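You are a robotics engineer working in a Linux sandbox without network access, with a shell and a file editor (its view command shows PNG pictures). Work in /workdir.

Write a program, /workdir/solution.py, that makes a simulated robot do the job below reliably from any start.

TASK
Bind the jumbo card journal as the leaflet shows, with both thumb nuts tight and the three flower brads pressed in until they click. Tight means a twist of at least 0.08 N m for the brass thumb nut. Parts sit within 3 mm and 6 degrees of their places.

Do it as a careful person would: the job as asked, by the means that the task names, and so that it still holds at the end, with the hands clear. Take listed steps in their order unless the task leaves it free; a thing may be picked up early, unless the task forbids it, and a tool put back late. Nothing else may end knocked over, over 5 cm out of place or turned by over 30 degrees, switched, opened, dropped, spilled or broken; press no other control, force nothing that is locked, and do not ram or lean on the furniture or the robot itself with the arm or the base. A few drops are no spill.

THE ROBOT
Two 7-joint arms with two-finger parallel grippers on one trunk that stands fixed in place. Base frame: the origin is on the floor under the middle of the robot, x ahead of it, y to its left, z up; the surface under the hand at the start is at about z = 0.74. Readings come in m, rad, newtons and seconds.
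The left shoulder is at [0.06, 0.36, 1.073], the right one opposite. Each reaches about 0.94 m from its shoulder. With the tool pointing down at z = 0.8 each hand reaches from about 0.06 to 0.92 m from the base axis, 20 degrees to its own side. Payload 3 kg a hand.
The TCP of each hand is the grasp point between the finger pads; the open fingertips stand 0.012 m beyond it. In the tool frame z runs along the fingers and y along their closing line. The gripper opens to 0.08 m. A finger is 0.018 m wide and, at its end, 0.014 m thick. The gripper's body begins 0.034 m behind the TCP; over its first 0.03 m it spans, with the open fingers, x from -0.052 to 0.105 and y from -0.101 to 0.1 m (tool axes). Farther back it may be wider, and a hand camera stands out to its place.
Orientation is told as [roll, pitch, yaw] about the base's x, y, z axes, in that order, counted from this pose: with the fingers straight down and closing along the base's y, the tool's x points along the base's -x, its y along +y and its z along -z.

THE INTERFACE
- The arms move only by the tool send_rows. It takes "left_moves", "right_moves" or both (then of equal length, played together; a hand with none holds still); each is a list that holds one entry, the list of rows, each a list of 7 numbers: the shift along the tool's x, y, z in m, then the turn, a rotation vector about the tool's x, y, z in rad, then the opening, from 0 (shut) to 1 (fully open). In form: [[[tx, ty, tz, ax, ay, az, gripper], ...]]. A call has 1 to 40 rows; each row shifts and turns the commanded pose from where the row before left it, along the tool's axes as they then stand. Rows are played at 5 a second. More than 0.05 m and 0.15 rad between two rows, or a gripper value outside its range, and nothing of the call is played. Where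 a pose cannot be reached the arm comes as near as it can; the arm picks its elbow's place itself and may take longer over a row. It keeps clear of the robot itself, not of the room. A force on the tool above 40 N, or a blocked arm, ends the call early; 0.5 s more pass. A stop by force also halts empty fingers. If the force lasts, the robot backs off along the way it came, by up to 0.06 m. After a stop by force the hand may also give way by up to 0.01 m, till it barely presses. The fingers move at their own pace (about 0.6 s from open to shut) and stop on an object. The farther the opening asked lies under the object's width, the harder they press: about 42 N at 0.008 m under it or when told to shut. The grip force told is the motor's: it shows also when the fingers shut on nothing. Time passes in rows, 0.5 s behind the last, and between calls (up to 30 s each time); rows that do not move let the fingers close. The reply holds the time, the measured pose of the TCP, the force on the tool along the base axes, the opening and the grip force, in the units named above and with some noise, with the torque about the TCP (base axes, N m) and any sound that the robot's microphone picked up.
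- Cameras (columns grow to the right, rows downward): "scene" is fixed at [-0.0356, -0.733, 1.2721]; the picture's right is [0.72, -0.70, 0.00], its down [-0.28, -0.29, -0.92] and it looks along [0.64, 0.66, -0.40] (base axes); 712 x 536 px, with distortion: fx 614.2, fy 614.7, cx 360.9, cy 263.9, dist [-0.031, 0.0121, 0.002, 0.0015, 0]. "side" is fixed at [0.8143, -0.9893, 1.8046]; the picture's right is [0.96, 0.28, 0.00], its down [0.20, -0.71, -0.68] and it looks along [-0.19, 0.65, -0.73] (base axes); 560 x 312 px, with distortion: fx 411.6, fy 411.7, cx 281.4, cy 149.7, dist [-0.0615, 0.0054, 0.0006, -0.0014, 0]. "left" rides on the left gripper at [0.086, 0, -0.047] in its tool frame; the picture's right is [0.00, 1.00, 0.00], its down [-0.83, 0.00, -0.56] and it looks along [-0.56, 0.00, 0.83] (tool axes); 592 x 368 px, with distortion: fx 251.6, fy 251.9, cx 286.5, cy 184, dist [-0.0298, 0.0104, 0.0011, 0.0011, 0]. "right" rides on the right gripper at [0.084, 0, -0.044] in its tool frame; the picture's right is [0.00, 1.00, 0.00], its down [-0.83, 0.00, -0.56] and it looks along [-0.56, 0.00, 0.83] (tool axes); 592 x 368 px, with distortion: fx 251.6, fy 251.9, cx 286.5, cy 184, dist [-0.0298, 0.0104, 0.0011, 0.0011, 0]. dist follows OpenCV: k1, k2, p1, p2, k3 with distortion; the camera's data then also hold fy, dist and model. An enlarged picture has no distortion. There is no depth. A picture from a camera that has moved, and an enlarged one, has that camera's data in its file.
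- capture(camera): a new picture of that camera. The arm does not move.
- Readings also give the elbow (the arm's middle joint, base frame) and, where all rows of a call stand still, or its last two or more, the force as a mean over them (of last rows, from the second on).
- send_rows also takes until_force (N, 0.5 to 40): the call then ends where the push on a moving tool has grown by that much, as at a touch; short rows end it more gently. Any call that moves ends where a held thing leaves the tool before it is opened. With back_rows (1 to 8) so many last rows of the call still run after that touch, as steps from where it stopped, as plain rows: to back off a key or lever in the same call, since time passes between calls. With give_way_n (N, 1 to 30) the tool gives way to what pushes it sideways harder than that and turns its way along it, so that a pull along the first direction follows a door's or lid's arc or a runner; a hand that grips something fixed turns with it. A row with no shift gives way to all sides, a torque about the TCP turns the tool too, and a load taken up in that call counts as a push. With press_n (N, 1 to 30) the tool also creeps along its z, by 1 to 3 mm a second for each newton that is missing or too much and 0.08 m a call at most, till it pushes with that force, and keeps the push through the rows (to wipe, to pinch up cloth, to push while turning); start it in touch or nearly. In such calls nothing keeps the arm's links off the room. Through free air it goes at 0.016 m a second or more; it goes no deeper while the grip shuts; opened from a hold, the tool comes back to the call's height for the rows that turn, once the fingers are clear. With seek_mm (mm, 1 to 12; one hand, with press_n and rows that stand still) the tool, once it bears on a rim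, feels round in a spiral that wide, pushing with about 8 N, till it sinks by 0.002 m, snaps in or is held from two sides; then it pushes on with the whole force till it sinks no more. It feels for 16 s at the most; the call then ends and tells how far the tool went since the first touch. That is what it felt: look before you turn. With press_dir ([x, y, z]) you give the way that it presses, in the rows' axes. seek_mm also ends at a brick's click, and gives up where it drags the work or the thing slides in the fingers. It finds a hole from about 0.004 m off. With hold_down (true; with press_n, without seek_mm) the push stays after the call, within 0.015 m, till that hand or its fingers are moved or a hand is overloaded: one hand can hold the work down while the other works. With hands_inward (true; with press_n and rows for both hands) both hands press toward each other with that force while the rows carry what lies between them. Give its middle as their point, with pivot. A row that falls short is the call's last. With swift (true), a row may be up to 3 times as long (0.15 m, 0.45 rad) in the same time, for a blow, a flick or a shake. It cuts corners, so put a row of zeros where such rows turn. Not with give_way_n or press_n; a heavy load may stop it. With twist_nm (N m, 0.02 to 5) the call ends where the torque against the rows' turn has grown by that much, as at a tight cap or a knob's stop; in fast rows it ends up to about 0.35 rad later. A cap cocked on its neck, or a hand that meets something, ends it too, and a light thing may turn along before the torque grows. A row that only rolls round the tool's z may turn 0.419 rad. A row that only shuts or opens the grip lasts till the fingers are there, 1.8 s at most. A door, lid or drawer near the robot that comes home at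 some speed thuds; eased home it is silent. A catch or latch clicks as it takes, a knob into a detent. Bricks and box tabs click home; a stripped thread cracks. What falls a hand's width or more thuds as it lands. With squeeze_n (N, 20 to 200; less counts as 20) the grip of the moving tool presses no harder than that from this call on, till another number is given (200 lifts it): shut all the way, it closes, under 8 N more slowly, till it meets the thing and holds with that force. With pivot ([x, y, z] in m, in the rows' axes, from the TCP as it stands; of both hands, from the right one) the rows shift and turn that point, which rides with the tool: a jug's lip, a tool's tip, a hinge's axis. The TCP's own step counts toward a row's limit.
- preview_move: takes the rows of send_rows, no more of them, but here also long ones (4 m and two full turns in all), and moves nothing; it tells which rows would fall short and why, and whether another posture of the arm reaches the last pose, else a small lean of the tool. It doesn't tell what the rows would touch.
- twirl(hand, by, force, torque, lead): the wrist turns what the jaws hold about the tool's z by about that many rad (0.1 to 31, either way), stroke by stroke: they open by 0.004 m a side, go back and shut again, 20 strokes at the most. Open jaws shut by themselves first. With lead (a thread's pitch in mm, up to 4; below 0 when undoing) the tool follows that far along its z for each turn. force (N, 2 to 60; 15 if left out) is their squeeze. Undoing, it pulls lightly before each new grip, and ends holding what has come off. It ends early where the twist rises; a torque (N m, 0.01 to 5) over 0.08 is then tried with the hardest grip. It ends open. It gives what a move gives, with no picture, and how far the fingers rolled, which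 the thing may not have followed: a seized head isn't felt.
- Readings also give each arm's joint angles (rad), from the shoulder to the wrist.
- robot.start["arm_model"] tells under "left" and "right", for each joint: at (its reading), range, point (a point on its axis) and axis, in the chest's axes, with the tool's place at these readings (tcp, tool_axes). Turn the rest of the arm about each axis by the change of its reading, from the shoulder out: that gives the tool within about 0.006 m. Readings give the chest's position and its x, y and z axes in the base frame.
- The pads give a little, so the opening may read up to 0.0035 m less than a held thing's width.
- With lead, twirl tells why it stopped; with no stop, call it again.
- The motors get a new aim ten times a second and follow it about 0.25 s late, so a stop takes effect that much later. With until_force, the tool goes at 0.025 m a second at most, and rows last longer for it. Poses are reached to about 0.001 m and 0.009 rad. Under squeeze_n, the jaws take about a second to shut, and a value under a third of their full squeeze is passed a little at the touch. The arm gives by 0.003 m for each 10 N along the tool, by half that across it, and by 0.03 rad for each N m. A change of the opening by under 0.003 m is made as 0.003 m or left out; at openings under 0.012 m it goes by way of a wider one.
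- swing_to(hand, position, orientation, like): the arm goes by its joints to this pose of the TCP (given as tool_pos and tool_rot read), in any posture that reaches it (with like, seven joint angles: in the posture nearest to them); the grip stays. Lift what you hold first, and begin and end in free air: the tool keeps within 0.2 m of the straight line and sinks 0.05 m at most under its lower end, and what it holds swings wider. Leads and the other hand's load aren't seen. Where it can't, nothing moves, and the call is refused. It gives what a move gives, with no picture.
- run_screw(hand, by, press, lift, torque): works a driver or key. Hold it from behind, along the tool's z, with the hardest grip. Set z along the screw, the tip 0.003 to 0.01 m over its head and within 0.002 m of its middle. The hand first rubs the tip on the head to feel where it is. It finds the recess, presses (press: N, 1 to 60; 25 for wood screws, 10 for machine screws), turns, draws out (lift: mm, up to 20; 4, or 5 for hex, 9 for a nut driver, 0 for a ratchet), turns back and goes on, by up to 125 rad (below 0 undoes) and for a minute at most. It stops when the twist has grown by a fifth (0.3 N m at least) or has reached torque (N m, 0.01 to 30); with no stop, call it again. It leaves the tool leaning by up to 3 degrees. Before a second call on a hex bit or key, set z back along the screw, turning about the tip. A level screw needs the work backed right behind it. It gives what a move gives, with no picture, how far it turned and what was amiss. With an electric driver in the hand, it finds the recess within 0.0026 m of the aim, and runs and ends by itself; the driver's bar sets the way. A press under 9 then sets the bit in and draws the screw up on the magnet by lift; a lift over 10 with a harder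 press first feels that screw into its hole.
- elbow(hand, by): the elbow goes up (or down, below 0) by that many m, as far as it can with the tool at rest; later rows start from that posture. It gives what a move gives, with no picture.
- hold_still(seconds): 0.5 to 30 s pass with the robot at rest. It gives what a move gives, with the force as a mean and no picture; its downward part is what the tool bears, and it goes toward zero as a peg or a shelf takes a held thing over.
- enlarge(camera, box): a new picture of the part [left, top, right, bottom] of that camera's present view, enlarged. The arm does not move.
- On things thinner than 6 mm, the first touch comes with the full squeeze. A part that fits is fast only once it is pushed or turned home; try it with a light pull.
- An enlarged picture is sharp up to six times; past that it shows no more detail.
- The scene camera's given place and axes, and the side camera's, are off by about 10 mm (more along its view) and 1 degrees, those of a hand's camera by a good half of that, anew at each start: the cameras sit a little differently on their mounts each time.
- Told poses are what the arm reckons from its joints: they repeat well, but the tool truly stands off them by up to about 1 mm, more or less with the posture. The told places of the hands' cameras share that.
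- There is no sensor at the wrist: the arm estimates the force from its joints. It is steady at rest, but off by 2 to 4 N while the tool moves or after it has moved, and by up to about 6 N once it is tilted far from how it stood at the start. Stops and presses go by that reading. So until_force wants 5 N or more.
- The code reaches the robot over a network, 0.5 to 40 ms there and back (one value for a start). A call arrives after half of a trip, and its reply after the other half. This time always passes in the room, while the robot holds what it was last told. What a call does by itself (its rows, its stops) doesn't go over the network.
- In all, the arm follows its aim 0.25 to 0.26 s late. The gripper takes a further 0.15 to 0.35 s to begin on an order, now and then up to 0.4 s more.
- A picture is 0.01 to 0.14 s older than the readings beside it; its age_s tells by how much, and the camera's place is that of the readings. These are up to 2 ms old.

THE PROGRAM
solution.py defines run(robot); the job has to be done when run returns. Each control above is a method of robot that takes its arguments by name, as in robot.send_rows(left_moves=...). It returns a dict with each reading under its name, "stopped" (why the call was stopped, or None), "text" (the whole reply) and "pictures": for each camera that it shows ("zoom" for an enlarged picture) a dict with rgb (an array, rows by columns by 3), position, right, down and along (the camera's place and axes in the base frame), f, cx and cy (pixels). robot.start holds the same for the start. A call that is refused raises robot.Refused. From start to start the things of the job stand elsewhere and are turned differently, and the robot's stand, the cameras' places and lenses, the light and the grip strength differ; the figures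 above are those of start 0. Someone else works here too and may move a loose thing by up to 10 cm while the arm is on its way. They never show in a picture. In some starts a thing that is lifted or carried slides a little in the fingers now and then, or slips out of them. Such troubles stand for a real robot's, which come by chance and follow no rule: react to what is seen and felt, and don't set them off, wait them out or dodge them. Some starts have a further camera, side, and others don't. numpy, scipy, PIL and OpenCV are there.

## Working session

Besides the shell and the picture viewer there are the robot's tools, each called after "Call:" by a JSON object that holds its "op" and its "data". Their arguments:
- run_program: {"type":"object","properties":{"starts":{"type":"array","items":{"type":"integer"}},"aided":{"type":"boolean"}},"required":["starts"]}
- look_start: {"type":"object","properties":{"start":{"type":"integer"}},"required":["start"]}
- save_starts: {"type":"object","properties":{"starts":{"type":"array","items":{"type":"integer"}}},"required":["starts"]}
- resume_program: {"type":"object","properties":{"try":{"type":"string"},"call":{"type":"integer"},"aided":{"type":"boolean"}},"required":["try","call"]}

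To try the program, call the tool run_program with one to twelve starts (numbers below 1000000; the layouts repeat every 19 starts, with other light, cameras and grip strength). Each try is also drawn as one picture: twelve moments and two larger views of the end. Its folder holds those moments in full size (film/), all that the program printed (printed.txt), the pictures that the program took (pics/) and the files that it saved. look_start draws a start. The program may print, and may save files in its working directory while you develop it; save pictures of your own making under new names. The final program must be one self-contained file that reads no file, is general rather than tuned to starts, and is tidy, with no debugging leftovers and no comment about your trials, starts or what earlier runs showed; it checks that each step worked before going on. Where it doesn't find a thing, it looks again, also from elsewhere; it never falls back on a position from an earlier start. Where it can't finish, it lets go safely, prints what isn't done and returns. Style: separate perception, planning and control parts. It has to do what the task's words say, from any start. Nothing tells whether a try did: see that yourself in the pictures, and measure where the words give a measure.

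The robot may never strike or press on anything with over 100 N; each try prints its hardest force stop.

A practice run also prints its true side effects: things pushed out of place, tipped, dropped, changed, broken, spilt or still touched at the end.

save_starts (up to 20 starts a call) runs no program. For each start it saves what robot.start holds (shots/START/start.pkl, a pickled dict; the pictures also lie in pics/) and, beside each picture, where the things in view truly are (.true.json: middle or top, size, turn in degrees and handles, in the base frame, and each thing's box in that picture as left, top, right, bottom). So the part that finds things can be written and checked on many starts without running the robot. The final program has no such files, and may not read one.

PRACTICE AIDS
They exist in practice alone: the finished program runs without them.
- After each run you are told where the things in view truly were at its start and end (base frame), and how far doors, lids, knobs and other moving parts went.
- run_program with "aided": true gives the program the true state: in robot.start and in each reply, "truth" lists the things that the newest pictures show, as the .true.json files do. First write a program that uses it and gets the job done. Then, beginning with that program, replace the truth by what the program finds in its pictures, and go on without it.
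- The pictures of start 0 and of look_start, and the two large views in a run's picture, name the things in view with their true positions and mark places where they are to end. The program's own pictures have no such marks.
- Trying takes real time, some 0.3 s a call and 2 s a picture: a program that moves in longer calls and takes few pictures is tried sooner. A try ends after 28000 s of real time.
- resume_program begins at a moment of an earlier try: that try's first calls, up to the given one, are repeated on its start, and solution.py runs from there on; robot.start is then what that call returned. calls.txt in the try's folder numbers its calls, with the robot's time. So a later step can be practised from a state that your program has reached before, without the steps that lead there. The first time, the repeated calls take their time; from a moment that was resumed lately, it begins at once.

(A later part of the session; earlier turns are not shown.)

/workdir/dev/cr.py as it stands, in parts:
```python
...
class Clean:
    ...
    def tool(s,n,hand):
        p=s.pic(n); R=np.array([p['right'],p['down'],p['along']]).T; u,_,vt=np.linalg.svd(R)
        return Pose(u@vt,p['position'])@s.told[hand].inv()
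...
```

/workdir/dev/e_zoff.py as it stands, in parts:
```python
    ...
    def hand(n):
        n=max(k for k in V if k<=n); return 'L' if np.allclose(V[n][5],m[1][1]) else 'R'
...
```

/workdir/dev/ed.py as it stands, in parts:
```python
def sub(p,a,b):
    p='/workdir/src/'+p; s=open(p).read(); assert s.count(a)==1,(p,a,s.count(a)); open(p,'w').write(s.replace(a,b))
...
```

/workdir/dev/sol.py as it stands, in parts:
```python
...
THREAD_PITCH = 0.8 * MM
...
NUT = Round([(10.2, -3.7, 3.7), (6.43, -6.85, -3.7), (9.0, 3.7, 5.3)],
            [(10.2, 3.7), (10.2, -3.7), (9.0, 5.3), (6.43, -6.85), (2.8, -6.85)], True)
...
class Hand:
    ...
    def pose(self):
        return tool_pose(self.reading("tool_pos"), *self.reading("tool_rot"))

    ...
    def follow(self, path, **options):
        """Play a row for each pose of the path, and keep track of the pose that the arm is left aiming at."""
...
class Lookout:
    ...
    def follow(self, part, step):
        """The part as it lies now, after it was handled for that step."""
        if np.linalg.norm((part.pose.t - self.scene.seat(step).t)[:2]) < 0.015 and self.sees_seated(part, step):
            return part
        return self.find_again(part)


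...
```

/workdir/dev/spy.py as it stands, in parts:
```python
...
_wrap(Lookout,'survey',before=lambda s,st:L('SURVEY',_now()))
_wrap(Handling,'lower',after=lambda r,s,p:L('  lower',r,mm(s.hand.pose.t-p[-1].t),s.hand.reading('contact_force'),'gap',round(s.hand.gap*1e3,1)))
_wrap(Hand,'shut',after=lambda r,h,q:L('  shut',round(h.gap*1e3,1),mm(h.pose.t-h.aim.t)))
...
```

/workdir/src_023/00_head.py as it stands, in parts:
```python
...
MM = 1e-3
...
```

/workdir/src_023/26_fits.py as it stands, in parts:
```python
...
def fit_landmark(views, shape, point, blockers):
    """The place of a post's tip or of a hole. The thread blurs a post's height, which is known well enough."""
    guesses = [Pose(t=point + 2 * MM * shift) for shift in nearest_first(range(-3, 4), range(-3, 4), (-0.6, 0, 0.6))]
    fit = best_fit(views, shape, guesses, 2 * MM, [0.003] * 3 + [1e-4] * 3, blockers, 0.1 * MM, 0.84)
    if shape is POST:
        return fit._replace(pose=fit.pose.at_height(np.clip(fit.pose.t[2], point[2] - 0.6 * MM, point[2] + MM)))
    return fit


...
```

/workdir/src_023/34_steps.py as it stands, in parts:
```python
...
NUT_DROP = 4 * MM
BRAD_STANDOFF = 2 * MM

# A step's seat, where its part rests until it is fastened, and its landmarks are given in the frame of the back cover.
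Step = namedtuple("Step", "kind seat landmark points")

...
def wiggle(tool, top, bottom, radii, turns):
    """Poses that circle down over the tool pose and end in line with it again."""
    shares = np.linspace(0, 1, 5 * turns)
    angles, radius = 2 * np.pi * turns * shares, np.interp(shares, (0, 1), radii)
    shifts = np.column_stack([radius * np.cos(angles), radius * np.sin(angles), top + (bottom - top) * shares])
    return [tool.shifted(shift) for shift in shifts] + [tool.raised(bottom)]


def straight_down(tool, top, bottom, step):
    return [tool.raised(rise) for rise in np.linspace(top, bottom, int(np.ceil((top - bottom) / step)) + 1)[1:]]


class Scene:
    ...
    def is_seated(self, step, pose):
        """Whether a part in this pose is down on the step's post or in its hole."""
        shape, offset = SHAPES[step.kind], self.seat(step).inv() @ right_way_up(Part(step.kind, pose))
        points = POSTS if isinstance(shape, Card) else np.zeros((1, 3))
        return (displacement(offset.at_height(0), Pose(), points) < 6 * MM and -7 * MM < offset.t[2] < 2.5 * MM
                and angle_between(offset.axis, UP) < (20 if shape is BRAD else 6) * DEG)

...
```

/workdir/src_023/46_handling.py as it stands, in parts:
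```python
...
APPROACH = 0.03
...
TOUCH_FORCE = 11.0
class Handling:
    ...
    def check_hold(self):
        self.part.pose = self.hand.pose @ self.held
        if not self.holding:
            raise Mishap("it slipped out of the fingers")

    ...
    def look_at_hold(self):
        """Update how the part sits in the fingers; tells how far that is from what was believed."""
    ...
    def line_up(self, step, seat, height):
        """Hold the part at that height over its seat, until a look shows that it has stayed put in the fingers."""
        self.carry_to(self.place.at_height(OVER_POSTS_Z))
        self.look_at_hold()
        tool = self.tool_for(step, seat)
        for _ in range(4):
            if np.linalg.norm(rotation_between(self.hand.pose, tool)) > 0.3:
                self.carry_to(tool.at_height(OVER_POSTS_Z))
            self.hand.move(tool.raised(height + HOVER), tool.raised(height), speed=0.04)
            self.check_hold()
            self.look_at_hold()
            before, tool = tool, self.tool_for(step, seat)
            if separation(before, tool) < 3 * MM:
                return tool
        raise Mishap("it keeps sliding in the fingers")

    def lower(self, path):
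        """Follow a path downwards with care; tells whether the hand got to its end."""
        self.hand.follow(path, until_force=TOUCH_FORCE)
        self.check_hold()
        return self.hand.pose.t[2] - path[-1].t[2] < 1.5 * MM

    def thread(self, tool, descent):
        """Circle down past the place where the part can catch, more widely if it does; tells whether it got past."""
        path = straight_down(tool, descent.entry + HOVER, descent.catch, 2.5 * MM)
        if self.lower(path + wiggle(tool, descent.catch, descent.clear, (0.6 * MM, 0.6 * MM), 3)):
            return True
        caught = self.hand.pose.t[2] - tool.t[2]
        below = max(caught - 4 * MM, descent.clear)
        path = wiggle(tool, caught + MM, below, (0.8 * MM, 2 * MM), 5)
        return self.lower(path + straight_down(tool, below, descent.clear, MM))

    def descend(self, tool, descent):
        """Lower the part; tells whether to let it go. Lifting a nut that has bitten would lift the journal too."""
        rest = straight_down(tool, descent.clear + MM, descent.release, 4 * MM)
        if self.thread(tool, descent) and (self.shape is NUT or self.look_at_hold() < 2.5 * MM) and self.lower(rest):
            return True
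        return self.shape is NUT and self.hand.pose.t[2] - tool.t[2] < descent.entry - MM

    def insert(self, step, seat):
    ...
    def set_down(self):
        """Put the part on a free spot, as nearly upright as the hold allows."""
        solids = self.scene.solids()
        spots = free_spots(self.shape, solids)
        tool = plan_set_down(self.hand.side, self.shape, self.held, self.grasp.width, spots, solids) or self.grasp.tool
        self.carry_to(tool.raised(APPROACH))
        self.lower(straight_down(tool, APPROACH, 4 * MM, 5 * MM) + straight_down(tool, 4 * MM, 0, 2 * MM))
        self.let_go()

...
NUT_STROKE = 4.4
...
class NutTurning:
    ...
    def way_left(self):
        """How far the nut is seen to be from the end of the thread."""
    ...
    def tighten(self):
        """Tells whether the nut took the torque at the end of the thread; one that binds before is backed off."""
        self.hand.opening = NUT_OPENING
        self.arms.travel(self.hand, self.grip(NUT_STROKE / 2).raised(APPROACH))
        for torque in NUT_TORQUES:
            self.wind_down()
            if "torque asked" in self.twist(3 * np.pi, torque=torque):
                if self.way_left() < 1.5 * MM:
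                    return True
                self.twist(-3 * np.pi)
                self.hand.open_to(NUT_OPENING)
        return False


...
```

```bash
cd /workdir; cat src/00_head.py | sed -n 14,34p; grep -n "lower\|thread\|descend" dev/mock.py; cat > /tmp/e.py <<'EOF'
from ed import *
sub('34_steps.py','BRAD_STANDOFF = 2 * MM\n','BRAD_STANDOFF = 2 * MM\n# In some postures an arm misjudges its height by nearly this much.\nHEIGHT_DOUBT = 3 * MM\n')
sub('34_steps.py','-7 * MM < offset.t[2] < 2.5 * MM','-7 * MM < offset.t[2] < HEIGHT_DOUBT')
sub('26_fits.py','point[2] - 0.6 * MM, point[2] + MM','point[2], point[2] + MM')
sub('46_handling.py','''    def lower(self, path):
        """Follow a path downwards with care; tells whether the hand got to its end."""
        self.hand.follow(path, until_force=TOUCH_FORCE)
        self.check_hold()
        return self.hand.pose.t[2] - path[-1].t[2] < 1.5 * MM
''','''    def lower(self, tool, path):
        """Follow a path down towards a tool pose with care; tells whether the hand got to its end or to that pose."""
        self.hand.follow(path, until_force=TOUCH_FORCE)
        self.check_hold()
        return self.hand.pose.t[2] < max(path[-1].t[2] + 1.5 * MM, tool.t[2] + HEIGHT_DOUBT)
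''')
sub('46_handling.py','if self.lower(path + wiggle(','if self.lower(tool, path + wiggle(')
sub('46_handling.py','return self.lower(path + straight_down(','return self.lower(tool, path + straight_down(')
sub('46_handling.py','''        rest = straight_down(tool, descent.clear + MM, descent.release, 4 * MM)
        if self.thread(tool, descent) and (self.shape is NUT or self.look_at_hold() < 2.5 * MM) and self.lower(rest):
            return True
        return self.shape is NUT and self.hand.pose.t[2] - tool.t[2] < descent.entry - MM
''','''        if not self.thread(tool, descent) or (self.shape is not NUT and self.look_at_hold() > 2.5 * MM):
            return False
        return self.lower(tool, straight_down(tool, descent.clear + MM, descent.release, 4 * MM)) or self.shape is NUT
''')
sub('46_handling.py','self.lower(straight_down(tool, APPROACH,','self.lower(tool, straight_down(tool, APPROACH,')
sub('46_handling.py','''        for _ in range(4):
            strokes = min(round(self.way_left() / THREAD_PITCH * 2 * np.pi / NUT_STROKE), 5)
            if strokes < 1:
                break
''','''        """Wind the nut until it is seen at the end of the thread, or near there and sinking no more."""
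        way = np.inf
        for _ in range(4):
            before, way = way, self.way_left()
            strokes = min(round(way / THREAD_PITCH * 2 * np.pi / NUT_STROKE), 5)
            if strokes < 1 or before - 0.3 * MM < way < HEIGHT_DOUBT:
                break
''')
sub('46_handling.py','if self.way_left() < 1.5 * MM:','if self.way_left() < HEIGHT_DOUBT:')
EOF
dev/py /tmp/e.py; sed -i "s/_wrap(Handling,'lower',after=lambda r,s,p:/_wrap(Handling,'lower',after=lambda r,s,t,p:/" dev/spy.py; dev/build.sh; python3 dev/unused.py; dev/build.sh dev/log.py dev/spy.py; diff -r src_023 src | grep -c '^[<>]'
```

```text
# Dimensions of the robot and of the kit (metres, radians)
# ----------------------------------------------------------------------------

MM = 1e-3
DEG = np.pi / 180
UP = np.array([0.0, 0.0, 1.0])
TABLE_Z = 0.74

TOOL_DOWN = np.diag([-1.0, 1.0, -1.0])
SHOULDER = np.array([0.06, 0.36, 1.073])
FULL_GAP = 0.08
FINGERTIP = 0.012
CAMERA_PLACE = np.array([85.8, 0.0, -47.5]) * MM
CAMERA_TILT = 0.5977
# Outline of a finger pad as the hand camera sees it: tool x, depth behind the gripping face, tool z.
PAD_OUTLINE = MM * np.array([
    (9.27, 7.8, -6.32), (9.16, 9.32, -6.04), (9.01, 9.39, 8.05), (7.5, 8.25, 10.7), (7.03, 0, 10.88),
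    (5.0, 0, 11.7), (2.42, 0, 11.82), (-0.5, 1.3, 11.93), (-2.2, 0, 11.84), (-5.42, 0, 11.57),
    (-7.92, 0, 9.79), (-8.7, 0, 5.5), (-8.3, 1.39, 3.0), (-8.55, 0, 0.8), (-8.43, 0, -5.66), (-8.38, 8.23, -5.92)])


def run
2267 lines; longest 122 ; >120: 12 >130: 0
34
```

```bash
cd /workdir; for a in "0 1 0.05" "9 2 0.05"; do (timeout 500 dev/py dev/mock.py $a 2>&1 | tail -3 | cut -c1-200) & done; wait
```

```text
pink page: it slipped out of the fingers.
The journal is bound: both nuts are tight and the three brads have clicked.
0 robot s 1046 cpu 24
nut: it slipped out of the fingers.
The journal is bound: both nuts are tight and the three brads have clicked.
9 robot s 1094 cpu 53
```

```bash
cd /workdir; cp -r src src_026; tail -c 300 solution.py
```

```text
rrive' in a[0] or 'stopped' in a[0]) else [])); Exception.__init__(s,*a)
Mishap.__init__=_mishap
_run=run
def run(robot):
    _R[0]=Spy(robot)
    try: _run(_R[0])
    except Exception: L('CRASH',traceback.format_exc()); print('CRASH')
    L('END',_now()); pickle.dump(_VIEWS,open('views.pkl','wb'))
```

Call:
{"op": "run_program", "data": {"starts": [237,224,208,212,238,239,240,241,242,243,244,245], "aided": true}}

```text
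start 237: the program ran to its end; ended at 2200 s after 1779 calls; force stops 0; side effects: none; picture: runs/026_start237/film.png
truly, at the start (base frame, m): brown spacer bead middle [0.629, -0.094, 0.754], turned -76.0 degrees; brown spacer bead middle [0.56, 0.043, 0.754], turned 169.0 degrees; green fern page middle [0.593, 0.165, 0.755], turned -90.0 degrees; white spacer bead middle [0.759, 0.045, 0.754], turned 44.0 degrees; white spacer bead middle [0.384, -0.237, 0.744], turned -22.0 degrees; pink aster page middle [0.728, 0.327, 0.755], turned 83.0 degrees; brown spacer bead middle [0.691, -0.358, 0.748], turned -16.0 degrees; brown spacer bead middle [0.473, 0.047, 0.744], turned -50.0 degrees; yellow daisy page middle [0.569, 0.331, 0.755], turned -169.0 degrees; white spacer bead middle [0.623, -0.147, 0.754], turned 38.0 degrees; white spacer bead middle [0.502, 0.192, 0.747], turned -83.0 degrees; blue finch page middle [0.737, 0.165, 0.755], turned -90.0 degrees; brown spacer bead middle [0.571, -0.282, 0.754], turned -14.0 degrees; brown spacer bead middle [0.46, 0.008, 0.744], turned 54.0 degrees; front cover middle [0.737, -0.13, 0.764], turned -90.0 degrees; brass thumb nut middle [0.683, -0.238, 0.757], turned 33.0 degrees
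truly, at the end (base frame, m): brown spacer bead middle [0.629, 0.062, 0.757], turned -4.0 degrees; brown spacer bead middle [0.701, 0.062, 0.757], turned -171.0 degrees; green fern page middle [0.665, 0.02, 0.767], turned -90.0 degrees; white spacer bead middle [0.701, 0.062, 0.767], turned 87.0 degrees; white spacer bead middle [0.701, 0.063, 0.788], turned 178.0 degrees; pink aster page middle [0.665, 0.02, 0.777], turned -90.0 degrees; brown spacer bead middle [0.63, 0.062, 0.799], turned 113.0 degrees; brown spacer bead middle [0.701, 0.063, 0.778], turned -19.0 degrees; yellow daisy page middle [0.666, 0.02, 0.787], turned -90.0 degrees; white spacer bead middle [0.629, 0.063, 0.767], turned 98.0 degrees; white spacer bead middle [0.63, 0.063, 0.788], turned 88.0 degrees; blue finch page middle [0.666, 0.02, 0.798], turned -90.0 degrees; brown spacer bead middle [0.63, 0.062, 0.778], turned 113.0 degrees; front cover middle [0.666, 0.02, 0.809], turned -90.0 degrees; brass thumb nut middle [0.701, 0.062, 0.814], turned 6.0 degrees; brass thumb nut middle [0.629, 0.062, 0.814], turned 3.0 degrees
white bead: it does not go into its place.
white bead: it does not go into its place.
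white bead: it does not go into its place.
white bead: it cannot be fitted as it is held.
The journal is bound: both nuts are tight and the three brads have clicked.

start 224: the program ran to its end; ended at 1327 s after 1099 calls; force stops 0; side effects: none; picture: runs/026_start224/film.png
truly, at the start (base frame, m): brown spacer bead middle [0.735, -0.03, 0.754], turned -90.0 degrees; brown spacer bead middle [0.623, -0.329, 0.744], turned -43.0 degrees; green fern page middle [0.693, 0.215, 0.755], turned -90.0 degrees; white spacer bead middle [0.735, -0.114, 0.754], turned -90.0 degrees; white spacer bead middle [0.691, -0.21, 0.754], turned 22.0 degrees; pink aster page middle [0.923, 0.386, 0.754], turned -19.0 degrees; brown spacer bead middle [0.899, -0.2, 0.754], turned -48.0 degrees; brown spacer bead middle [0.579, 0.095, 0.744], turned -69.0 degrees; yellow daisy page middle [0.682, 0.407, 0.755], turned -4.0 degrees; white spacer bead middle [0.892, 0.137, 0.754], turned -101.0 degrees; white spacer bead middle [0.527, -0.002, 0.744], turned -164.0 degrees; blue finch page middle [0.837, 0.215, 0.755], turned -90.0 degrees; brown spacer bead middle [0.576, -0.02, 0.744], turned 138.0 degrees; brown spacer bead middle [0.452, -0.113, 0.744], turned 36.0 degrees; front cover middle [0.837, -0.08, 0.764], turned -90.0 degrees; brass thumb nut middle [0.846, -0.171, 0.757], turned 163.0 degrees
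truly, at the end (base frame, m): brown spacer bead middle [0.802, 0.113, 0.757], turned -37.0 degrees; brown spacer bead middle [0.802, 0.112, 0.799], turned 38.0 degrees; green fern page middle [0.766, 0.07, 0.767], turned -90.0 degrees; white spacer bead middle [0.802, 0.113, 0.788], turned -60.0 degrees; white spacer bead middle [0.73, 0.113, 0.788], turned 7.0 degrees; pink aster page middle [0.765, 0.071, 0.777], turned -90.0 degrees; brown spacer bead middle [0.73, 0.113, 0.799], turned -21.0 degrees; brown spacer bead middle [0.73, 0.113, 0.757], turned -22.0 degrees; yellow daisy page middle [0.766, 0.071, 0.787], turned -90.0 degrees; white spacer bead middle [0.802, 0.112, 0.767], turned -37.0 degrees; white spacer bead middle [0.73, 0.113, 0.767], turned -121.0 degrees; blue finch page middle [0.766, 0.071, 0.798], turned -90.0 degrees; brown spacer bead middle [0.802, 0.113, 0.778], turned -170.0 degrees; brown spacer bead middle [0.73, 0.113, 0.778], turned 112.0 degrees; front cover middle [0.766, 0.071, 0.809], turned -90.0 degrees; brass thumb nut middle [0.802, 0.113, 0.814], turned -100.0 degrees
The journal is bound: both nuts are tight and the three brads have clicked.

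start 208: the program ran to its end; ended at 1319 s after 1045 calls; force stops 0; side effects: none; picture: runs/026_start208/film.png
truly, at the start (base frame, m): brown spacer bead middle [0.839, -0.104, 0.754], turned -83.0 degrees; brown spacer bead middle [0.603, -0.217, 0.754], turned -3.0 degrees; green fern page middle [0.643, 0.115, 0.755], turned -90.0 degrees; white spacer bead middle [0.81, -0.041, 0.754], turned -38.0 degrees; white spacer bead middle [0.599, -0.043, 0.754], turned -48.0 degrees; pink aster page middle [0.823, 0.282, 0.755], turned -164.0 degrees; brown spacer bead middle [0.824, -0.373, 0.754], turned 53.0 degrees; brown spacer bead middle [0.555, 0.183, 0.744], turned 125.0 degrees; yellow daisy page middle [0.59, 0.314, 0.755], turned -90.0 degrees; white spacer bead middle [0.702, -0.202, 0.754], turned -2.0 degrees; white spacer bead middle [0.457, -0.168, 0.744], turned -125.0 degrees; blue finch page middle [0.787, 0.115, 0.755], turned -90.0 degrees; brown spacer bead middle [0.627, -0.28, 0.754], turned -104.0 degrees; brown spacer bead middle [0.516, -0.185, 0.744], turned -63.0 degrees; front cover middle [0.787, -0.18, 0.764], turned -90.0 degrees; brass thumb nut middle [0.706, -0.275, 0.757], turned 172.0 degrees
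truly, at the end (base frame, m): brown spacer bead middle [0.751, 0.013, 0.778], turned -21.0 degrees; brown spacer bead middle [0.679, 0.013, 0.757], turned -36.0 degrees; green fern page middle [0.715, -0.029, 0.767], turned -90.0 degrees; white spacer bead middle [0.679, 0.013, 0.767], turned 3.0 degrees; white spacer bead middle [0.751, 0.012, 0.767], turned 10.0 degrees; pink aster page middle [0.715, -0.029, 0.777], turned -90.0 degrees; brown spacer bead middle [0.68, 0.013, 0.799], turned 38.0 degrees; brown spacer bead middle [0.751, 0.012, 0.757], turned 94.0 degrees; yellow daisy page middle [0.716, -0.029, 0.787], turned -90.0 degrees; white spacer bead middle [0.751, 0.012, 0.788], turned 7.0 degrees; white spacer bead middle [0.679, 0.013, 0.788], turned -66.0 degrees; blue finch page middle [0.715, -0.029, 0.798], turned -90.0 degrees; brown spacer bead middle [0.751, 0.013, 0.799], turned -105.0 degrees; brown spacer bead middle [0.679, 0.013, 0.778], turned -4.0 degrees; front cover middle [0.716, -0.03, 0.809], turned -91.0 degrees; brass thumb nut middle [0.751, 0.013, 0.814], turned 172.0 degrees
The journal is bound: both nuts are tight and the three brads have clicked.

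start 212: the program ran to its end; ended at 1319 s after 1061 calls; force stops 0; side effects: none; picture: runs/026_start212/film.png
truly, at the start (base frame, m): brown spacer bead middle [0.681, 0.1, 0.754], turned 103.0 degrees; brown spacer bead middle [0.527, -0.1, 0.744], turned -166.0 degrees; green fern page middle [0.558, 0.155, 0.754], turned 15.0 degrees; white spacer bead middle [0.805, -0.093, 0.754], turned 94.0 degrees; white spacer bead middle [0.395, -0.337, 0.744], turned 141.0 degrees; pink aster page middle [0.873, 0.321, 0.754], turned -146.0 degrees; brown spacer bead middle [0.702, -0.334, 0.754], turned 176.0 degrees; brown spacer bead middle [0.493, -0.012, 0.744], turned -180.0 degrees; yellow daisy page middle [0.609, 0.327, 0.755], turned 26.0 degrees; white spacer bead middle [0.881, -0.083, 0.744], turned -154.0 degrees; white spacer bead middle [0.627, -0.184, 0.754], turned 85.0 degrees; blue finch page middle [0.787, 0.115, 0.755], turned -90.0 degrees; brown spacer bead middle [0.451, -0.352, 0.744], turned -21.0 degrees; brown spacer bead middle [0.424, -0.073, 0.744], turned -2.0 degrees; front cover middle [0.787, -0.18, 0.764], turned -90.0 degrees; brass thumb nut middle [0.819, -0.357, 0.757], turned -21.0 degrees
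truly, at the end (base frame, m): brown spacer bead middle [0.751, 0.013, 0.757], turned 150.0 degrees; brown spacer bead middle [0.751, 0.013, 0.778], turned -113.0 degrees; green fern page middle [0.716, -0.03, 0.767], turned -90.0 degrees; white spacer bead middle [0.751, 0.013, 0.767], turned 110.0 degrees; white spacer bead middle [0.751, 0.013, 0.788], turned 88.0 degrees; pink aster page middle [0.716, -0.03, 0.777], turned -90.0 degrees; brown spacer bead middle [0.751, 0.013, 0.799], turned 175.0 degrees; brown spacer bead middle [0.679, 0.013, 0.757], turned -120.0 degrees; yellow daisy page middle [0.715, -0.03, 0.787], turned -90.0 degrees; white spacer bead middle [0.68, 0.013, 0.788], turned 34.0 degrees; white spacer bead middle [0.679, 0.013, 0.767], turned 70.0 degrees; blue finch page middle [0.716, -0.029, 0.798], turned -90.0 degrees; brown spacer bead middle [0.68, 0.013, 0.799], turned -58.0 degrees; brown spacer bead middle [0.679, 0.013, 0.778], turned 73.0 degrees; front cover middle [0.715, -0.029, 0.809], turned -90.0 degrees; brass thumb nut middle [0.751, 0.013, 0.814], turned -92.0 degrees
white bead: it slipped out of the fingers.
The journal is bound: both nuts are tight and the three brads have clicked.

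start 238: the program ran to its end; ended at 1241 s after 1019 calls; force stops 0; side effects: none; picture: runs/026_start238/film.png
truly, at the start (base frame, m): brown spacer bead middle [0.796, 0.082, 0.754], turned 112.0 degrees; brown spacer bead middle [0.501, 0.01, 0.744], turned -53.0 degrees; green fern page middle [0.593, 0.165, 0.755], turned -90.0 degrees; white spacer bead middle [0.635, -0.164, 0.754], turned -90.0 degrees; white spacer bead middle [0.366, -0.224, 0.744], turned -77.0 degrees; pink aster page middle [0.741, 0.328, 0.755], turned 91.0 degrees; brown spacer bead middle [0.673, -0.305, 0.754], turned 35.0 degrees; brown spacer bead middle [0.594, -0.14, 0.754], turned 2.0 degrees; yellow daisy page middle [0.566, 0.317, 0.755], turned 102.0 degrees; white spacer bead middle [0.766, 0.026, 0.754], turned 96.0 degrees; white spacer bead middle [0.408, 0.032, 0.744], turned -113.0 degrees; blue finch page middle [0.737, 0.165, 0.755], turned -90.0 degrees; brown spacer bead middle [0.548, -0.177, 0.754], turned 107.0 degrees; brown spacer bead middle [0.553, 0.008, 0.754], turned 169.0 degrees; front cover middle [0.737, -0.13, 0.764], turned -90.0 degrees; brass thumb nut middle [0.84, -0.243, 0.747], turned 70.0 degrees
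truly, at the end (base frame, m): brown spacer bead middle [0.701, 0.062, 0.757], turned 112.0 degrees; brown spacer bead middle [0.701, 0.062, 0.778], turned -84.0 degrees; green fern page middle [0.665, 0.021, 0.767], turned -91.0 degrees; white spacer bead middle [0.701, 0.062, 0.788], turned -126.0 degrees; white spacer bead middle [0.629, 0.063, 0.788], turned -111.0 degrees; pink aster page middle [0.665, 0.021, 0.777], turned -90.0 degrees; brown spacer bead middle [0.629, 0.063, 0.799], turned 21.0 degrees; brown spacer bead middle [0.63, 0.063, 0.778], turned 96.0 degrees; yellow daisy page middle [0.665, 0.021, 0.787], turned -90.0 degrees; white spacer bead middle [0.701, 0.062, 0.767], turned 126.0 degrees; white spacer bead middle [0.629, 0.062, 0.767], turned -53.0 degrees; blue finch page middle [0.664, 0.021, 0.798], turned -91.0 degrees; brown spacer bead middle [0.701, 0.062, 0.799], turned 171.0 degrees; brown spacer bead middle [0.629, 0.063, 0.757], turned -132.0 degrees; front cover middle [0.665, 0.02, 0.809], turned -90.0 degrees; brass thumb nut middle [0.629, 0.063, 0.814], turned -77.0 degrees
pink page: it slipped out of the fingers.
The journal is bound: both nuts are tight and the three brads have clicked.

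start 239: the program ran to its end; ended at 1398 s after 1101 calls; force stops 0; side effects: none; picture: runs/026_start239/film.png
truly, at the start (base frame, m): brown spacer bead middle [0.608, -0.12, 0.754], turned -80.0 degrees; brown spacer bead middle [0.454, -0.261, 0.744], turned -110.0 degrees; green fern page middle [0.593, 0.115, 0.755], turned -90.0 degrees; white spacer bead middle [0.803, -0.058, 0.754], turned 80.0 degrees; white spacer bead middle [0.474, 0.079, 0.744], turned 95.0 degrees; pink aster page middle [0.707, 0.338, 0.755], turned 172.0 degrees; brown spacer bead middle [0.825, -0.385, 0.744], turned 36.0 degrees; brown spacer bead middle [0.422, -0.135, 0.744], turned 86.0 degrees; yellow daisy page middle [0.498, 0.272, 0.754], turned 144.0 degrees; white spacer bead middle [0.754, -0.004, 0.754], turned 171.0 degrees; white spacer bead middle [0.518, 0.01, 0.754], turned -115.0 degrees; blue finch page middle [0.746, 0.172, 0.755], turned 177.0 degrees; brown spacer bead middle [0.579, 0.004, 0.754], turned 95.0 degrees; brown spacer bead middle [0.381, -0.246, 0.744], turned -74.0 degrees; front cover middle [0.737, -0.18, 0.764], turned -90.0 degrees; brass thumb nut middle [0.712, -0.359, 0.757], turned 93.0 degrees
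truly, at the end (base frame, m): brown spacer bead middle [0.701, 0.013, 0.757], turned -93.0 degrees; brown spacer bead middle [0.701, 0.013, 0.778], turned -126.0 degrees; green fern page middle [0.665, -0.029, 0.767], turned -90.0 degrees; white spacer bead middle [0.628, 0.013, 0.788], turned 84.0 degrees; white spacer bead middle [0.629, 0.013, 0.767], turned 138.0 degrees; pink aster page middle [0.665, -0.03, 0.777], turned -90.0 degrees; brown spacer bead middle [0.629, 0.013, 0.799], turned 66.0 degrees; brown spacer bead middle [0.629, 0.013, 0.757], turned 172.0 degrees; yellow daisy page middle [0.664, -0.03, 0.787], turned -89.0 degrees; white spacer bead middle [0.7, 0.013, 0.788], turned 53.0 degrees; white spacer bead middle [0.7, 0.013, 0.767], turned -173.0 degrees; blue finch page middle [0.665, -0.03, 0.798], turned -90.0 degrees; brown spacer bead middle [0.7, 0.013, 0.799], turned 125.0 degrees; brown spacer bead middle [0.629, 0.013, 0.778], turned -84.0 degrees; front cover middle [0.664, -0.029, 0.809], turned -90.0 degrees; brass thumb nut middle [0.629, 0.013, 0.814], turned 99.0 degrees
brown bead: it no longer lies where it was seen.
The journal is bound: both nuts are tight and the three brads have clicked.

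start 240: the program ran to its end; ended at 1296 s after 1091 calls; force stops 0; side effects: none; picture: runs/026_start240/film.png
truly, at the start (base frame, m): brown spacer bead middle [0.685, -0.03, 0.754], turned -90.0 degrees; brown spacer bead middle [0.469, -0.058, 0.744], turned 161.0 degrees; green fern page middle [0.566, 0.17, 0.755], turned 85.0 degrees; white spacer bead middle [0.67, -0.069, 0.754], turned 85.0 degrees; white spacer bead middle [0.592, 0.089, 0.754], turned 79.0 degrees; pink aster page middle [0.842, 0.385, 0.755], turned -72.0 degrees; brown spacer bead middle [0.805, -0.165, 0.754], turned -100.0 degrees; brown spacer bead middle [0.572, -0.09, 0.754], turned -180.0 degrees; yellow daisy page middle [0.597, 0.358, 0.755], turned 110.0 degrees; white spacer bead middle [0.806, 0.066, 0.754], turned 65.0 degrees; white spacer bead middle [0.646, 0.262, 0.754], turned -96.0 degrees; blue finch page middle [0.787, 0.215, 0.755], turned -90.0 degrees; brown spacer bead middle [0.652, -0.32, 0.744], turned 21.0 degrees; brown spacer bead middle [0.465, 0.042, 0.744], turned 151.0 degrees; front cover middle [0.787, -0.08, 0.764], turned -90.0 degrees; brass thumb nut middle [0.863, -0.264, 0.757], turned -57.0 degrees
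truly, at the end (base frame, m): brown spacer bead middle [0.752, 0.113, 0.757], turned -74.0 degrees; brown spacer bead middle [0.68, 0.113, 0.778], turned -94.0 degrees; green fern page middle [0.716, 0.07, 0.767], turned -90.0 degrees; white spacer bead middle [0.752, 0.113, 0.788], turned 129.0 degrees; white spacer bead middle [0.752, 0.114, 0.767], turned 93.0 degrees; pink aster page middle [0.715, 0.071, 0.777], turned -90.0 degrees; brown spacer bead middle [0.752, 0.113, 0.799], turned -144.0 degrees; brown spacer bead middle [0.752, 0.113, 0.778], turned -121.0 degrees; yellow daisy page middle [0.716, 0.071, 0.787], turned -90.0 degrees; white spacer bead middle [0.68, 0.113, 0.788], turned 84.0 degrees; white spacer bead middle [0.679, 0.113, 0.767], turned -80.0 degrees; blue finch page middle [0.716, 0.071, 0.798], turned -90.0 degrees; brown spacer bead middle [0.68, 0.114, 0.799], turned 6.0 degrees; brown spacer bead middle [0.679, 0.113, 0.757], turned -144.0 degrees; front cover middle [0.715, 0.072, 0.809], turned -90.0 degrees; brass thumb nut middle [0.751, 0.113, 0.814], turned -57.0 degrees
brown bead: it slipped out of the fingers.
The journal is bound: both nuts are tight and the three brads have clicked.

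start 241: the program ran to its end; ended at 1405 s after 1081 calls; force stops 0; side effects: none; picture: runs/026_start241/film.png
truly, at the start (base frame, m): brown spacer bead middle [0.809, 0.029, 0.754], turned 12.0 degrees; brown spacer bead middle [0.582, -0.218, 0.754], turned 5.0 degrees; green fern page middle [0.593, 0.165, 0.755], turned -90.0 degrees; white spacer bead middle [0.615, -0.172, 0.754], turned 85.0 degrees; white spacer bead middle [0.557, 0.035, 0.754], turned 157.0 degrees; pink aster page middle [0.73, 0.357, 0.755], turned 89.0 degrees; brown spacer bead middle [0.655, -0.303, 0.754], turned 26.0 degrees; brown spacer bead middle [0.47, 0.04, 0.744], turned -52.0 degrees; yellow daisy page middle [0.593, 0.3, 0.755], turned -90.0 degrees; white spacer bead middle [0.788, -0.013, 0.754], turned 57.0 degrees; white spacer bead middle [0.502, 0.17, 0.744], turned -82.0 degrees; blue finch page middle [0.737, 0.165, 0.755], turned -90.0 degrees; brown spacer bead middle [0.453, -0.231, 0.744], turned 20.0 degrees; brown spacer bead middle [0.373, -0.111, 0.744], turned 103.0 degrees; front cover middle [0.737, -0.13, 0.764], turned -90.0 degrees; brass thumb nut middle [0.789, -0.29, 0.757], turned 8.0 degrees
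truly, at the end (base frame, m): brown spacer bead middle [0.63, 0.064, 0.799], turned 163.0 degrees; green fern page middle [0.665, 0.021, 0.767], turned -90.0 degrees; white spacer bead middle [0.702, 0.063, 0.767], turned 156.0 degrees; pink aster page middle [0.665, 0.021, 0.777], turned -91.0 degrees; brown spacer bead middle [0.702, 0.063, 0.757], turned -8.0 degrees; yellow daisy page middle [0.666, 0.021, 0.787], turned -90.0 degrees; white spacer bead middle [0.63, 0.064, 0.788], turned 82.0 degrees; white spacer bead middle [0.629, 0.063, 0.767], turned -112.0 degrees; blue finch page middle [0.665, 0.021, 0.798], turned -90.0 degrees; brown spacer bead middle [0.629, 0.064, 0.778], turned 176.0 degrees; front cover middle [0.666, 0.021, 0.809], turned -90.0 degrees; brass thumb nut middle [0.701, 0.063, 0.814], turned -6.0 degrees; brass thumb nut middle [0.629, 0.063, 0.814], turned -144.0 degrees; flower brad middle [0.625, 0.01, 0.806], turned -177.0 degrees; flower brad middle [0.625, -0.015, 0.806], turned -164.0 degrees; flower brad middle [0.625, 0.035, 0.806], turned 41.0 degrees
white bead: it no longer lies where it was seen.
brad: it no longer lies where it was seen.
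The journal is bound: both nuts are tight and the three brads have clicked.

start 242: the program ran to its end; ended at 1475 s after 1228 calls; force stops 0; side effects: none; picture: runs/026_start242/film.png
truly, at the start (base frame, m): brown spacer bead middle [0.863, -0.064, 0.754], turned 115.0 degrees; brown spacer bead middle [0.512, -0.034, 0.744], turned -78.0 degrees; green fern page middle [0.643, 0.115, 0.755], turned -90.0 degrees; white spacer bead middle [0.837, -0.012, 0.754], turned 2.0 degrees; white spacer bead middle [0.466, -0.217, 0.744], turned -148.0 degrees; pink aster page middle [0.856, 0.321, 0.755], turned -85.0 degrees; brown spacer bead middle [0.788, -0.324, 0.754], turned -173.0 degrees; brown spacer bead middle [0.61, -0.223, 0.754], turned 104.0 degrees; yellow daisy page middle [0.55, 0.289, 0.754], turned -55.0 degrees; white spacer bead middle [0.818, -0.043, 0.754], turned -176.0 degrees; white spacer bead middle [0.511, -0.087, 0.744], turned 28.0 degrees; blue finch page middle [0.787, 0.115, 0.755], turned -90.0 degrees; brown spacer bead middle [0.521, -0.175, 0.744], turned 149.0 degrees; brown spacer bead middle [0.388, -0.152, 0.744], turned 38.0 degrees; front cover middle [0.787, -0.18, 0.764], turned -90.0 degrees; brass thumb nut middle [0.695, -0.398, 0.757], turned -108.0 degrees
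truly, at the end (base frame, m): brown spacer bead middle [0.68, 0.014, 0.799], turned 29.0 degrees; brown spacer bead middle [0.751, 0.013, 0.757], turned -145.0 degrees; green fern page middle [0.716, -0.03, 0.767], turned -90.0 degrees; white spacer bead middle [0.68, 0.014, 0.767], turned -110.0 degrees; white spacer bead middle [0.68, 0.014, 0.788], turned -88.0 degrees; pink aster page middle [0.716, -0.029, 0.777], turned -90.0 degrees; brown spacer bead middle [0.752, 0.014, 0.799], turned 173.0 degrees; brown spacer bead middle [0.68, 0.014, 0.757], turned 75.0 degrees; yellow daisy page middle [0.716, -0.029, 0.787], turned -90.0 degrees; white spacer bead middle [0.752, 0.014, 0.788], turned -140.0 degrees; white spacer bead middle [0.752, 0.013, 0.767], turned 85.0 degrees; blue finch page middle [0.716, -0.029, 0.798], turned -90.0 degrees; brown spacer bead middle [0.751, 0.014, 0.778], turned -151.0 degrees; brown spacer bead middle [0.68, 0.013, 0.778], turned 113.0 degrees; front cover middle [0.716, -0.029, 0.809], turned -90.0 degrees; brass thumb nut middle [0.679, 0.013, 0.814], turned -130.0 degrees
brown bead: it slipped out of the fingers.
brown bead: it slipped out of the fingers.
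white bead: the fingers met something beside it.
The journal is bound: both nuts are tight and the three brads have clicked.

start 243: the program ran to its end; ended at 1351 s after 1103 calls; force stops 0; side effects: none; picture: runs/026_start243/film.png
truly, at the start (base frame, m): brown spacer bead middle [0.735, -0.03, 0.754], turned -90.0 degrees; brown spacer bead middle [0.623, -0.329, 0.744], turned -43.0 degrees; green fern page middle [0.693, 0.215, 0.755], turned -90.0 degrees; white spacer bead middle [0.735, -0.114, 0.754], turned -90.0 degrees; white spacer bead middle [0.691, -0.21, 0.754], turned 22.0 degrees; pink aster page middle [0.923, 0.386, 0.754], turned -19.0 degrees; brown spacer bead middle [0.899, -0.2, 0.754], turned -48.0 degrees; brown spacer bead middle [0.579, 0.095, 0.744], turned -69.0 degrees; yellow daisy page middle [0.682, 0.407, 0.755], turned -4.0 degrees; white spacer bead middle [0.892, 0.137, 0.754], turned -101.0 degrees; white spacer bead middle [0.527, -0.002, 0.744], turned -164.0 degrees; blue finch page middle [0.837, 0.215, 0.755], turned -90.0 degrees; brown spacer bead middle [0.576, -0.02, 0.744], turned 138.0 degrees; brown spacer bead middle [0.452, -0.113, 0.744], turned 36.0 degrees; front cover middle [0.837, -0.08, 0.764], turned -90.0 degrees; brass thumb nut middle [0.846, -0.171, 0.757], turned 163.0 degrees
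truly, at the end (base frame, m): brown spacer bead middle [0.802, 0.113, 0.757], turned -40.0 degrees; brown spacer bead middle [0.802, 0.113, 0.799], turned 40.0 degrees; green fern page middle [0.766, 0.07, 0.767], turned -90.0 degrees; white spacer bead middle [0.802, 0.113, 0.788], turned -79.0 degrees; white spacer bead middle [0.73, 0.112, 0.788], turned 6.0 degrees; pink aster page middle [0.767, 0.071, 0.777], turned -90.0 degrees; brown spacer bead middle [0.73, 0.113, 0.799], turned -19.0 degrees; brown spacer bead middle [0.73, 0.113, 0.757], turned -23.0 degrees; yellow daisy page middle [0.767, 0.071, 0.787], turned -90.0 degrees; white spacer bead middle [0.802, 0.113, 0.767], turned -85.0 degrees; white spacer bead middle [0.73, 0.113, 0.767], turned -120.0 degrees; blue finch page middle [0.767, 0.071, 0.798], turned -89.0 degrees; brown spacer bead middle [0.802, 0.113, 0.778], turned -163.0 degrees; brown spacer bead middle [0.73, 0.113, 0.778], turned 113.0 degrees; front cover middle [0.765, 0.071, 0.809], turned -90.0 degrees; brass thumb nut middle [0.802, 0.113, 0.814], turned -101.0 degrees
The journal is bound: both nuts are tight and the three brads have clicked.

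start 244: the program ran to its end; ended at 1673 s after 1351 calls; force stops 0; side effects: none; picture: runs/026_start244/film.png
truly, at the start (base frame, m): brown spacer bead middle [0.821, 0.19, 0.754], turned -41.0 degrees; brown spacer bead middle [0.499, 0.125, 0.744], turned 88.0 degrees; green fern page middle [0.557, 0.292, 0.754], turned 18.0 degrees; white spacer bead middle [0.685, -0.064, 0.754], turned -90.0 degrees; white spacer bead middle [0.554, 0.041, 0.747], turned 92.0 degrees; pink aster page middle [0.847, 0.457, 0.755], turned 16.0 degrees; brown spacer bead middle [0.86, -0.244, 0.754], turned -165.0 degrees; brown spacer bead middle [0.554, 0.184, 0.747], turned 88.0 degrees; yellow daisy page middle [0.637, 0.486, 0.755], turned 7.0 degrees; white spacer bead middle [0.861, 0.09, 0.754], turned 157.0 degrees; white spacer bead middle [0.518, -0.012, 0.744], turned -85.0 degrees; blue finch page middle [0.787, 0.265, 0.755], turned -90.0 degrees; brown spacer bead middle [0.635, -0.261, 0.744], turned -49.0 degrees; brown spacer bead middle [0.624, 0.168, 0.754], turned 63.0 degrees; front cover middle [0.787, -0.03, 0.764], turned -90.0 degrees; brass thumb nut middle [0.806, -0.164, 0.757], turned 141.0 degrees
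truly, at the end (base frame, m): brown spacer bead middle [0.752, 0.163, 0.757], turned -37.0 degrees; brown spacer bead middle [0.752, 0.162, 0.778], turned 141.0 degrees; green fern page middle [0.715, 0.121, 0.767], turned -91.0 degrees; white spacer bead middle [0.752, 0.162, 0.767], turned -41.0 degrees; white spacer bead middle [0.68, 0.164, 0.788], turned -6.0 degrees; pink aster page middle [0.715, 0.12, 0.777], turned -91.0 degrees; brown spacer bead middle [0.752, 0.163, 0.799], turned -157.0 degrees; brown spacer bead middle [0.68, 0.163, 0.799], turned 33.0 degrees; yellow daisy page middle [0.715, 0.121, 0.787], turned -91.0 degrees; white spacer bead middle [0.752, 0.163, 0.788], turned -69.0 degrees; white spacer bead middle [0.68, 0.163, 0.767], turned -37.0 degrees; blue finch page middle [0.715, 0.121, 0.798], turned -91.0 degrees; brown spacer bead middle [0.68, 0.163, 0.778], turned 86.0 degrees; brown spacer bead middle [0.679, 0.163, 0.757], turned 50.0 degrees; front cover middle [0.715, 0.121, 0.809], turned -90.0 degrees; brass thumb nut middle [0.751, 0.163, 0.814], turned -174.0 degrees
brown bead: the fingers met something beside it.
The journal is bound: both nuts are tight and the three brads have clicked.

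start 245: the program ran to its end; ended at 1291 s after 992 calls; force stops 0; side effects: none; picture: runs/026_start245/film.png
truly, at the start (base frame, m): brown spacer bead middle [0.802, 0.022, 0.754], turned 3.0 degrees; brown spacer bead middle [0.529, 0.033, 0.754], turned 163.0 degrees; green fern page middle [0.543, 0.213, 0.755], turned -84.0 degrees; white spacer bead middle [0.632, -0.067, 0.754], turned 149.0 degrees; white spacer bead middle [0.603, -0.276, 0.754], turned 133.0 degrees; pink aster page middle [0.746, 0.322, 0.755], turned 171.0 degrees; brown spacer bead middle [0.673, -0.212, 0.754], turned -36.0 degrees; brown spacer bead middle [0.475, 0.024, 0.744], turned -130.0 degrees; yellow daisy page middle [0.524, 0.369, 0.755], turned 46.0 degrees; white spacer bead middle [0.763, -0.02, 0.754], turned 65.0 degrees; white spacer bead middle [0.517, -0.105, 0.754], turned 176.0 degrees; blue finch page middle [0.737, 0.165, 0.755], turned -90.0 degrees; brown spacer bead middle [0.579, -0.232, 0.754], turned 35.0 degrees; brown spacer bead middle [0.452, -0.016, 0.744], turned 79.0 degrees; front cover middle [0.737, -0.13, 0.764], turned -90.0 degrees; brass thumb nut middle [0.631, -0.208, 0.757], turned -1.0 degrees
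truly, at the end (base frame, m): brown spacer bead middle [0.63, 0.063, 0.799], turned 175.0 degrees; brown spacer bead middle [0.702, 0.063, 0.757], turned 115.0 degrees; green fern page middle [0.666, 0.02, 0.767], turned -90.0 degrees; white spacer bead middle [0.63, 0.063, 0.767], turned -140.0 degrees; white spacer bead middle [0.63, 0.063, 0.788], turned 112.0 degrees; pink aster page middle [0.666, 0.02, 0.777], turned -90.0 degrees; brown spacer bead middle [0.629, 0.063, 0.778], turned -50.0 degrees; brown spacer bead middle [0.629, 0.063, 0.757], turned -100.0 degrees; yellow daisy page middle [0.666, 0.02, 0.787], turned -90.0 degrees; white spacer bead middle [0.702, 0.062, 0.767], turned 95.0 degrees; white spacer bead middle [0.702, 0.063, 0.788], turned -121.0 degrees; blue finch page middle [0.666, 0.02, 0.798], turned -90.0 degrees; brown spacer bead middle [0.702, 0.063, 0.799], turned 52.0 degrees; brown spacer bead middle [0.702, 0.063, 0.778], turned 133.0 degrees; front cover middle [0.667, 0.021, 0.809], turned -89.0 degrees; brass thumb nut middle [0.701, 0.063, 0.814], turned -39.0 degrees
The journal is bound: both nuts are tight and the three brads have clicked.
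```

```bash
cd /workdir; grep -E "STEP|MISHAP" runs/026_start237/log.txt | cut -c1-90 | paste -sd'|' | cut -c1-1500; awk '/STEP 9 /,/STEP 11 /' runs/026_start237/log.txt | cut -c1-120 | head -75
```

```text
STEP 0 brown bead @230 t180 w3.4|STEP 1 brown bead @262 t224 w4.1|STEP 2 green page @290 t258 w6.3|STEP 3 white bead @336 t329 w7.3|STEP 4 white bead @365 t363 w8.1|STEP 5 pink page @392 t395 w8.9|STEP 6 brown bead @438 t452 w10.5|STEP 7 brown bead @465 t488 w11.3|STEP 8 yellow page @492 t519 w12.0|STEP 9 white bead @540 t564 w12.9|  MISHAP it does not go into its place @1014 t1072 w22.9|  MISHAP it does not go into its place @1079 t1162 w25.7|  MISHAP it does not go into its place @1145 t1252 w28.9|  MISHAP it cannot be fitted as it is held @1200 t1332 w32.3|STEP 10 white bead @1270 t1422 w34.3|STEP 11 blue page @1345 t1486 w35.7|STEP 12 brown bead @1392 t1532 w36.8|STEP 13 brown bead @1422 t1570 w38.0|STEP 14 front cover @1449 t1605 w39.2|STEP 15 nut @1497 t1656 w41.6|STEP 16 nut @1559 t1824 w63.8|STEP 17 brad @1620 t2009 w89.7|STEP 18 brad @1653 t2050 w91.5|STEP 19 brad @1689 t2092 w93.4
STEP 9 white bead @540 t564 w12.9
 try [0.384, -0.237, 0.744] 0.2 R final [0, 0, 60] [0, 0, 30] c0.6 @540 t564 w12.9
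  mark [0.25, 1.99, 0.0] s0.86/216 @552
  below [0.84, 0.73, 0.44] s1.00/86 @555
  shut 14.0 [0.02, 0.5, -0.32]
  inhand [0.11, 0.03, 8.37] d [0.11, 0.03, -0.63] [0.5, 0.5, -0.0] s0.99/57 @561
  inhand [0.22, 0.0, 8.3] d [0.12, -0.02, -0.07] [0.4, -0.0, -0.0] s0.95/59 @563
  lower True [1.27, 0.14, -0.37] [-1.3, 0.5, -0.5] gap 14.0
  inhand [0.33, -0.0, 8.23] d [0.11, -0.0, -0.07] [-0.0, 0.3, 0.0] s0.94/58 @565
  lower True [1.57, 0.54, 1.63] [-1.0, -0.8, 3.9] gap 14.0
  seat [0.85, -0.94, 3.1] z 791.5 0.3 s0.97/77 @569
  seat [0.17, -1.04, 1.97] z 790.3 1.5 s0.42/239 @581
 found white bead [0.701, 0.061, 0.789] 0.4 @591
SURVEY @591 t626 w14.2
 card blue page [0.737, 0.165, 0.753] 0 1.1 s0.90/445 @627
 card front cover [0.737, -0.129, 0.761] 0 0.4 s0.85/560 @627
 found None [0.595, 0.082, 0.762] None @639
 found None [0.596, -0.042, 0.762] None @650
 found None [0.612, 0.078, 0.762] None @659
 found None [0.531, 0.066, 0.757] None @668
 found None [0.709, 0.078, 0.762] None @677
 found None [0.731, 0.082, 0.759] None @687
 found None [0.701, 0.064, 0.797] None @698
 found None [0.532, 0.051, 0.757] None @709
SURVEY @709 t742 w16.3
 card blue page [0.738, 0.165, 0.751] 0 0.7 s0.93/445 @744
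 card front cover [0.738, -0.129, 0.762] 0 0.2 s0.91/509 @744
 found None [0.597, 0.082, 0.758] None @756
 found None [0.723, -0.036, 0.762] None @769
 found None [0.598, -0.042, 0.758] None @778
 found None [0.532, 0.069, 0.757] None @787
 found None [0.614, 0.081, 0.761] None @796
 found None [0.712, 0.079, 0.762] None @807
 found None [0.733, 0.082, 0.757] None @816
 found None [0.703, 0.059, 0.79] None @826
SURVEY @826 t854 w18.2
 card blue page [0.737, 0.165, 0.752] 0 0.6 s0.92/400 @863
 card front cover [0.737, -0.13, 0.761] 0 0.1 s0.92/512 @863
 found None [0.595, 0.081, 0.762] None @875
 found None [0.712, 0.077, 0.761] None @886
 found None [0.529, 0.065, 0.757] None @896
 found None [0.731, 0.081, 0.761] None @906
 found None [0.61, 0.077, 0.762] None @915
 found None [0.527, -0.027, 0.757] None @925
 found None [0.701, 0.064, 0.806] None @936
 found None [0.595, -0.042, 0.762] None @946
 try [0.502, 0.192, 0.747] 90.8 L stage [0, -30, 7] [0, 48, -43] c7.2 @946 t971 w20.3
  below [-0.28, -0.0, -0.38] s0.95/85 @950
  shut 13.4 [-0.33, 0.62, 0.8]
  inhand [0.05, 0.08, 8.73] d [0.05, 0.08, 0.48] [0.1, -6.9, 0.2] s0.90/60 @954
  lower True [0.13, -0.36, 1.36] [-0.3, -0.2, 3.4] gap 13.4
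 found white bead [0.44, -0.001, 0.745] 0.1 @969
 try [0.44, -0.001, 0.745] 0.1 L final [0, 0, -90] [0, 0, -30] c0.6 @969 t1004 w20.8
  mark [0.18, -0.21, 0.0] s0.77/216 @980
  below [-0.14, -0.29, 0.01] s0.98/87 @983
  shut 13.4 [0.77, 0.02, 0.25]
  inhand [-0.97, -0.08, 9.42] d [-0.97, -0.08, 0.42] [0.0, 0.3, -0.0] s0.95/54 @989
  inhand [-0.62, -0.03, 9.16] d [0.35, 0.05, -0.26] [-0.3, -0.2, 0.0] s0.97/55 @991
  lower True [0.23, -0.0, -0.43] [-2.0, -0.1, 4.1] gap 13.4
  inhand [-0.35, -0.04, 9.09] d [0.27, -0.01, -0.07] [0.4, 0.6, -0.0] s0.93/54 @993
   # 994 send_rows {'until_force': 11.0} {'stopped': "stopped in row 5 (left hand): the force on the tool changed by as 
  lower False [0.83, 0.1, 7.67] [0.5, 1.3, 3.5] gap 13.4
  inhand [-0.36, -0.07, 8.16] d [-0.01, -0.03, -0.93] [-0.3, 0.8, -0.0] s0.93/54 @998
  inhand [-0.3, -0.07, 8.12] d [0.06, 0.0, -0.05] [0.2, -0.2, -0.0] s0.98/54 @1000
  lower True [0.6, -0.11, -0.38] [-0.9, -1.0, 2.1] gap 13.4
  inhand [0.22, -0.02, 7.85] d [0.52, 0.05, -0.27] [0.1, 0.6, -0.0] s0.95/54 @1002
   # 1003 send_rows {'until_force': 11.0} {'stopped': "stopped in row 5 (left hand): the force on the tool changed by as
  lower False [1.2, -0.21, 8.22] [-0.1, 0.5, 2.9] gap 13.4
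  inhand [-0.41, -0.06, 8.04] d [-0.63, -0.03, 0.19] [-0.4, 0.1, 0.0] s0.93/54 @1008
  inhand [-0.05, -0.09, 7.82] d [0.36, -0.03, -0.22] [0.6, 0.0, -0.0] s0.97/54 @1010
  lower True [0.38, 0.38, -0.19] [0.0, -0.1, 3.2] gap 13.4
  inhand [0.15, -0.04, 7.74] d [0.2, 0.05, -0.08] [-0.4, 0.3, 0.0] s0.92/54 @1012
   # 1013 send_rows {'until_force': 11.0} {'stopped': "stopped in row 5 (left hand): the force on the tool changed by as
  lower False [1.08, -0.52, 8.61] [-0.8, -0.2, 1.1] gap 13.4
  MISHAP it does not go into its place @1014 t1072 w22.9
```

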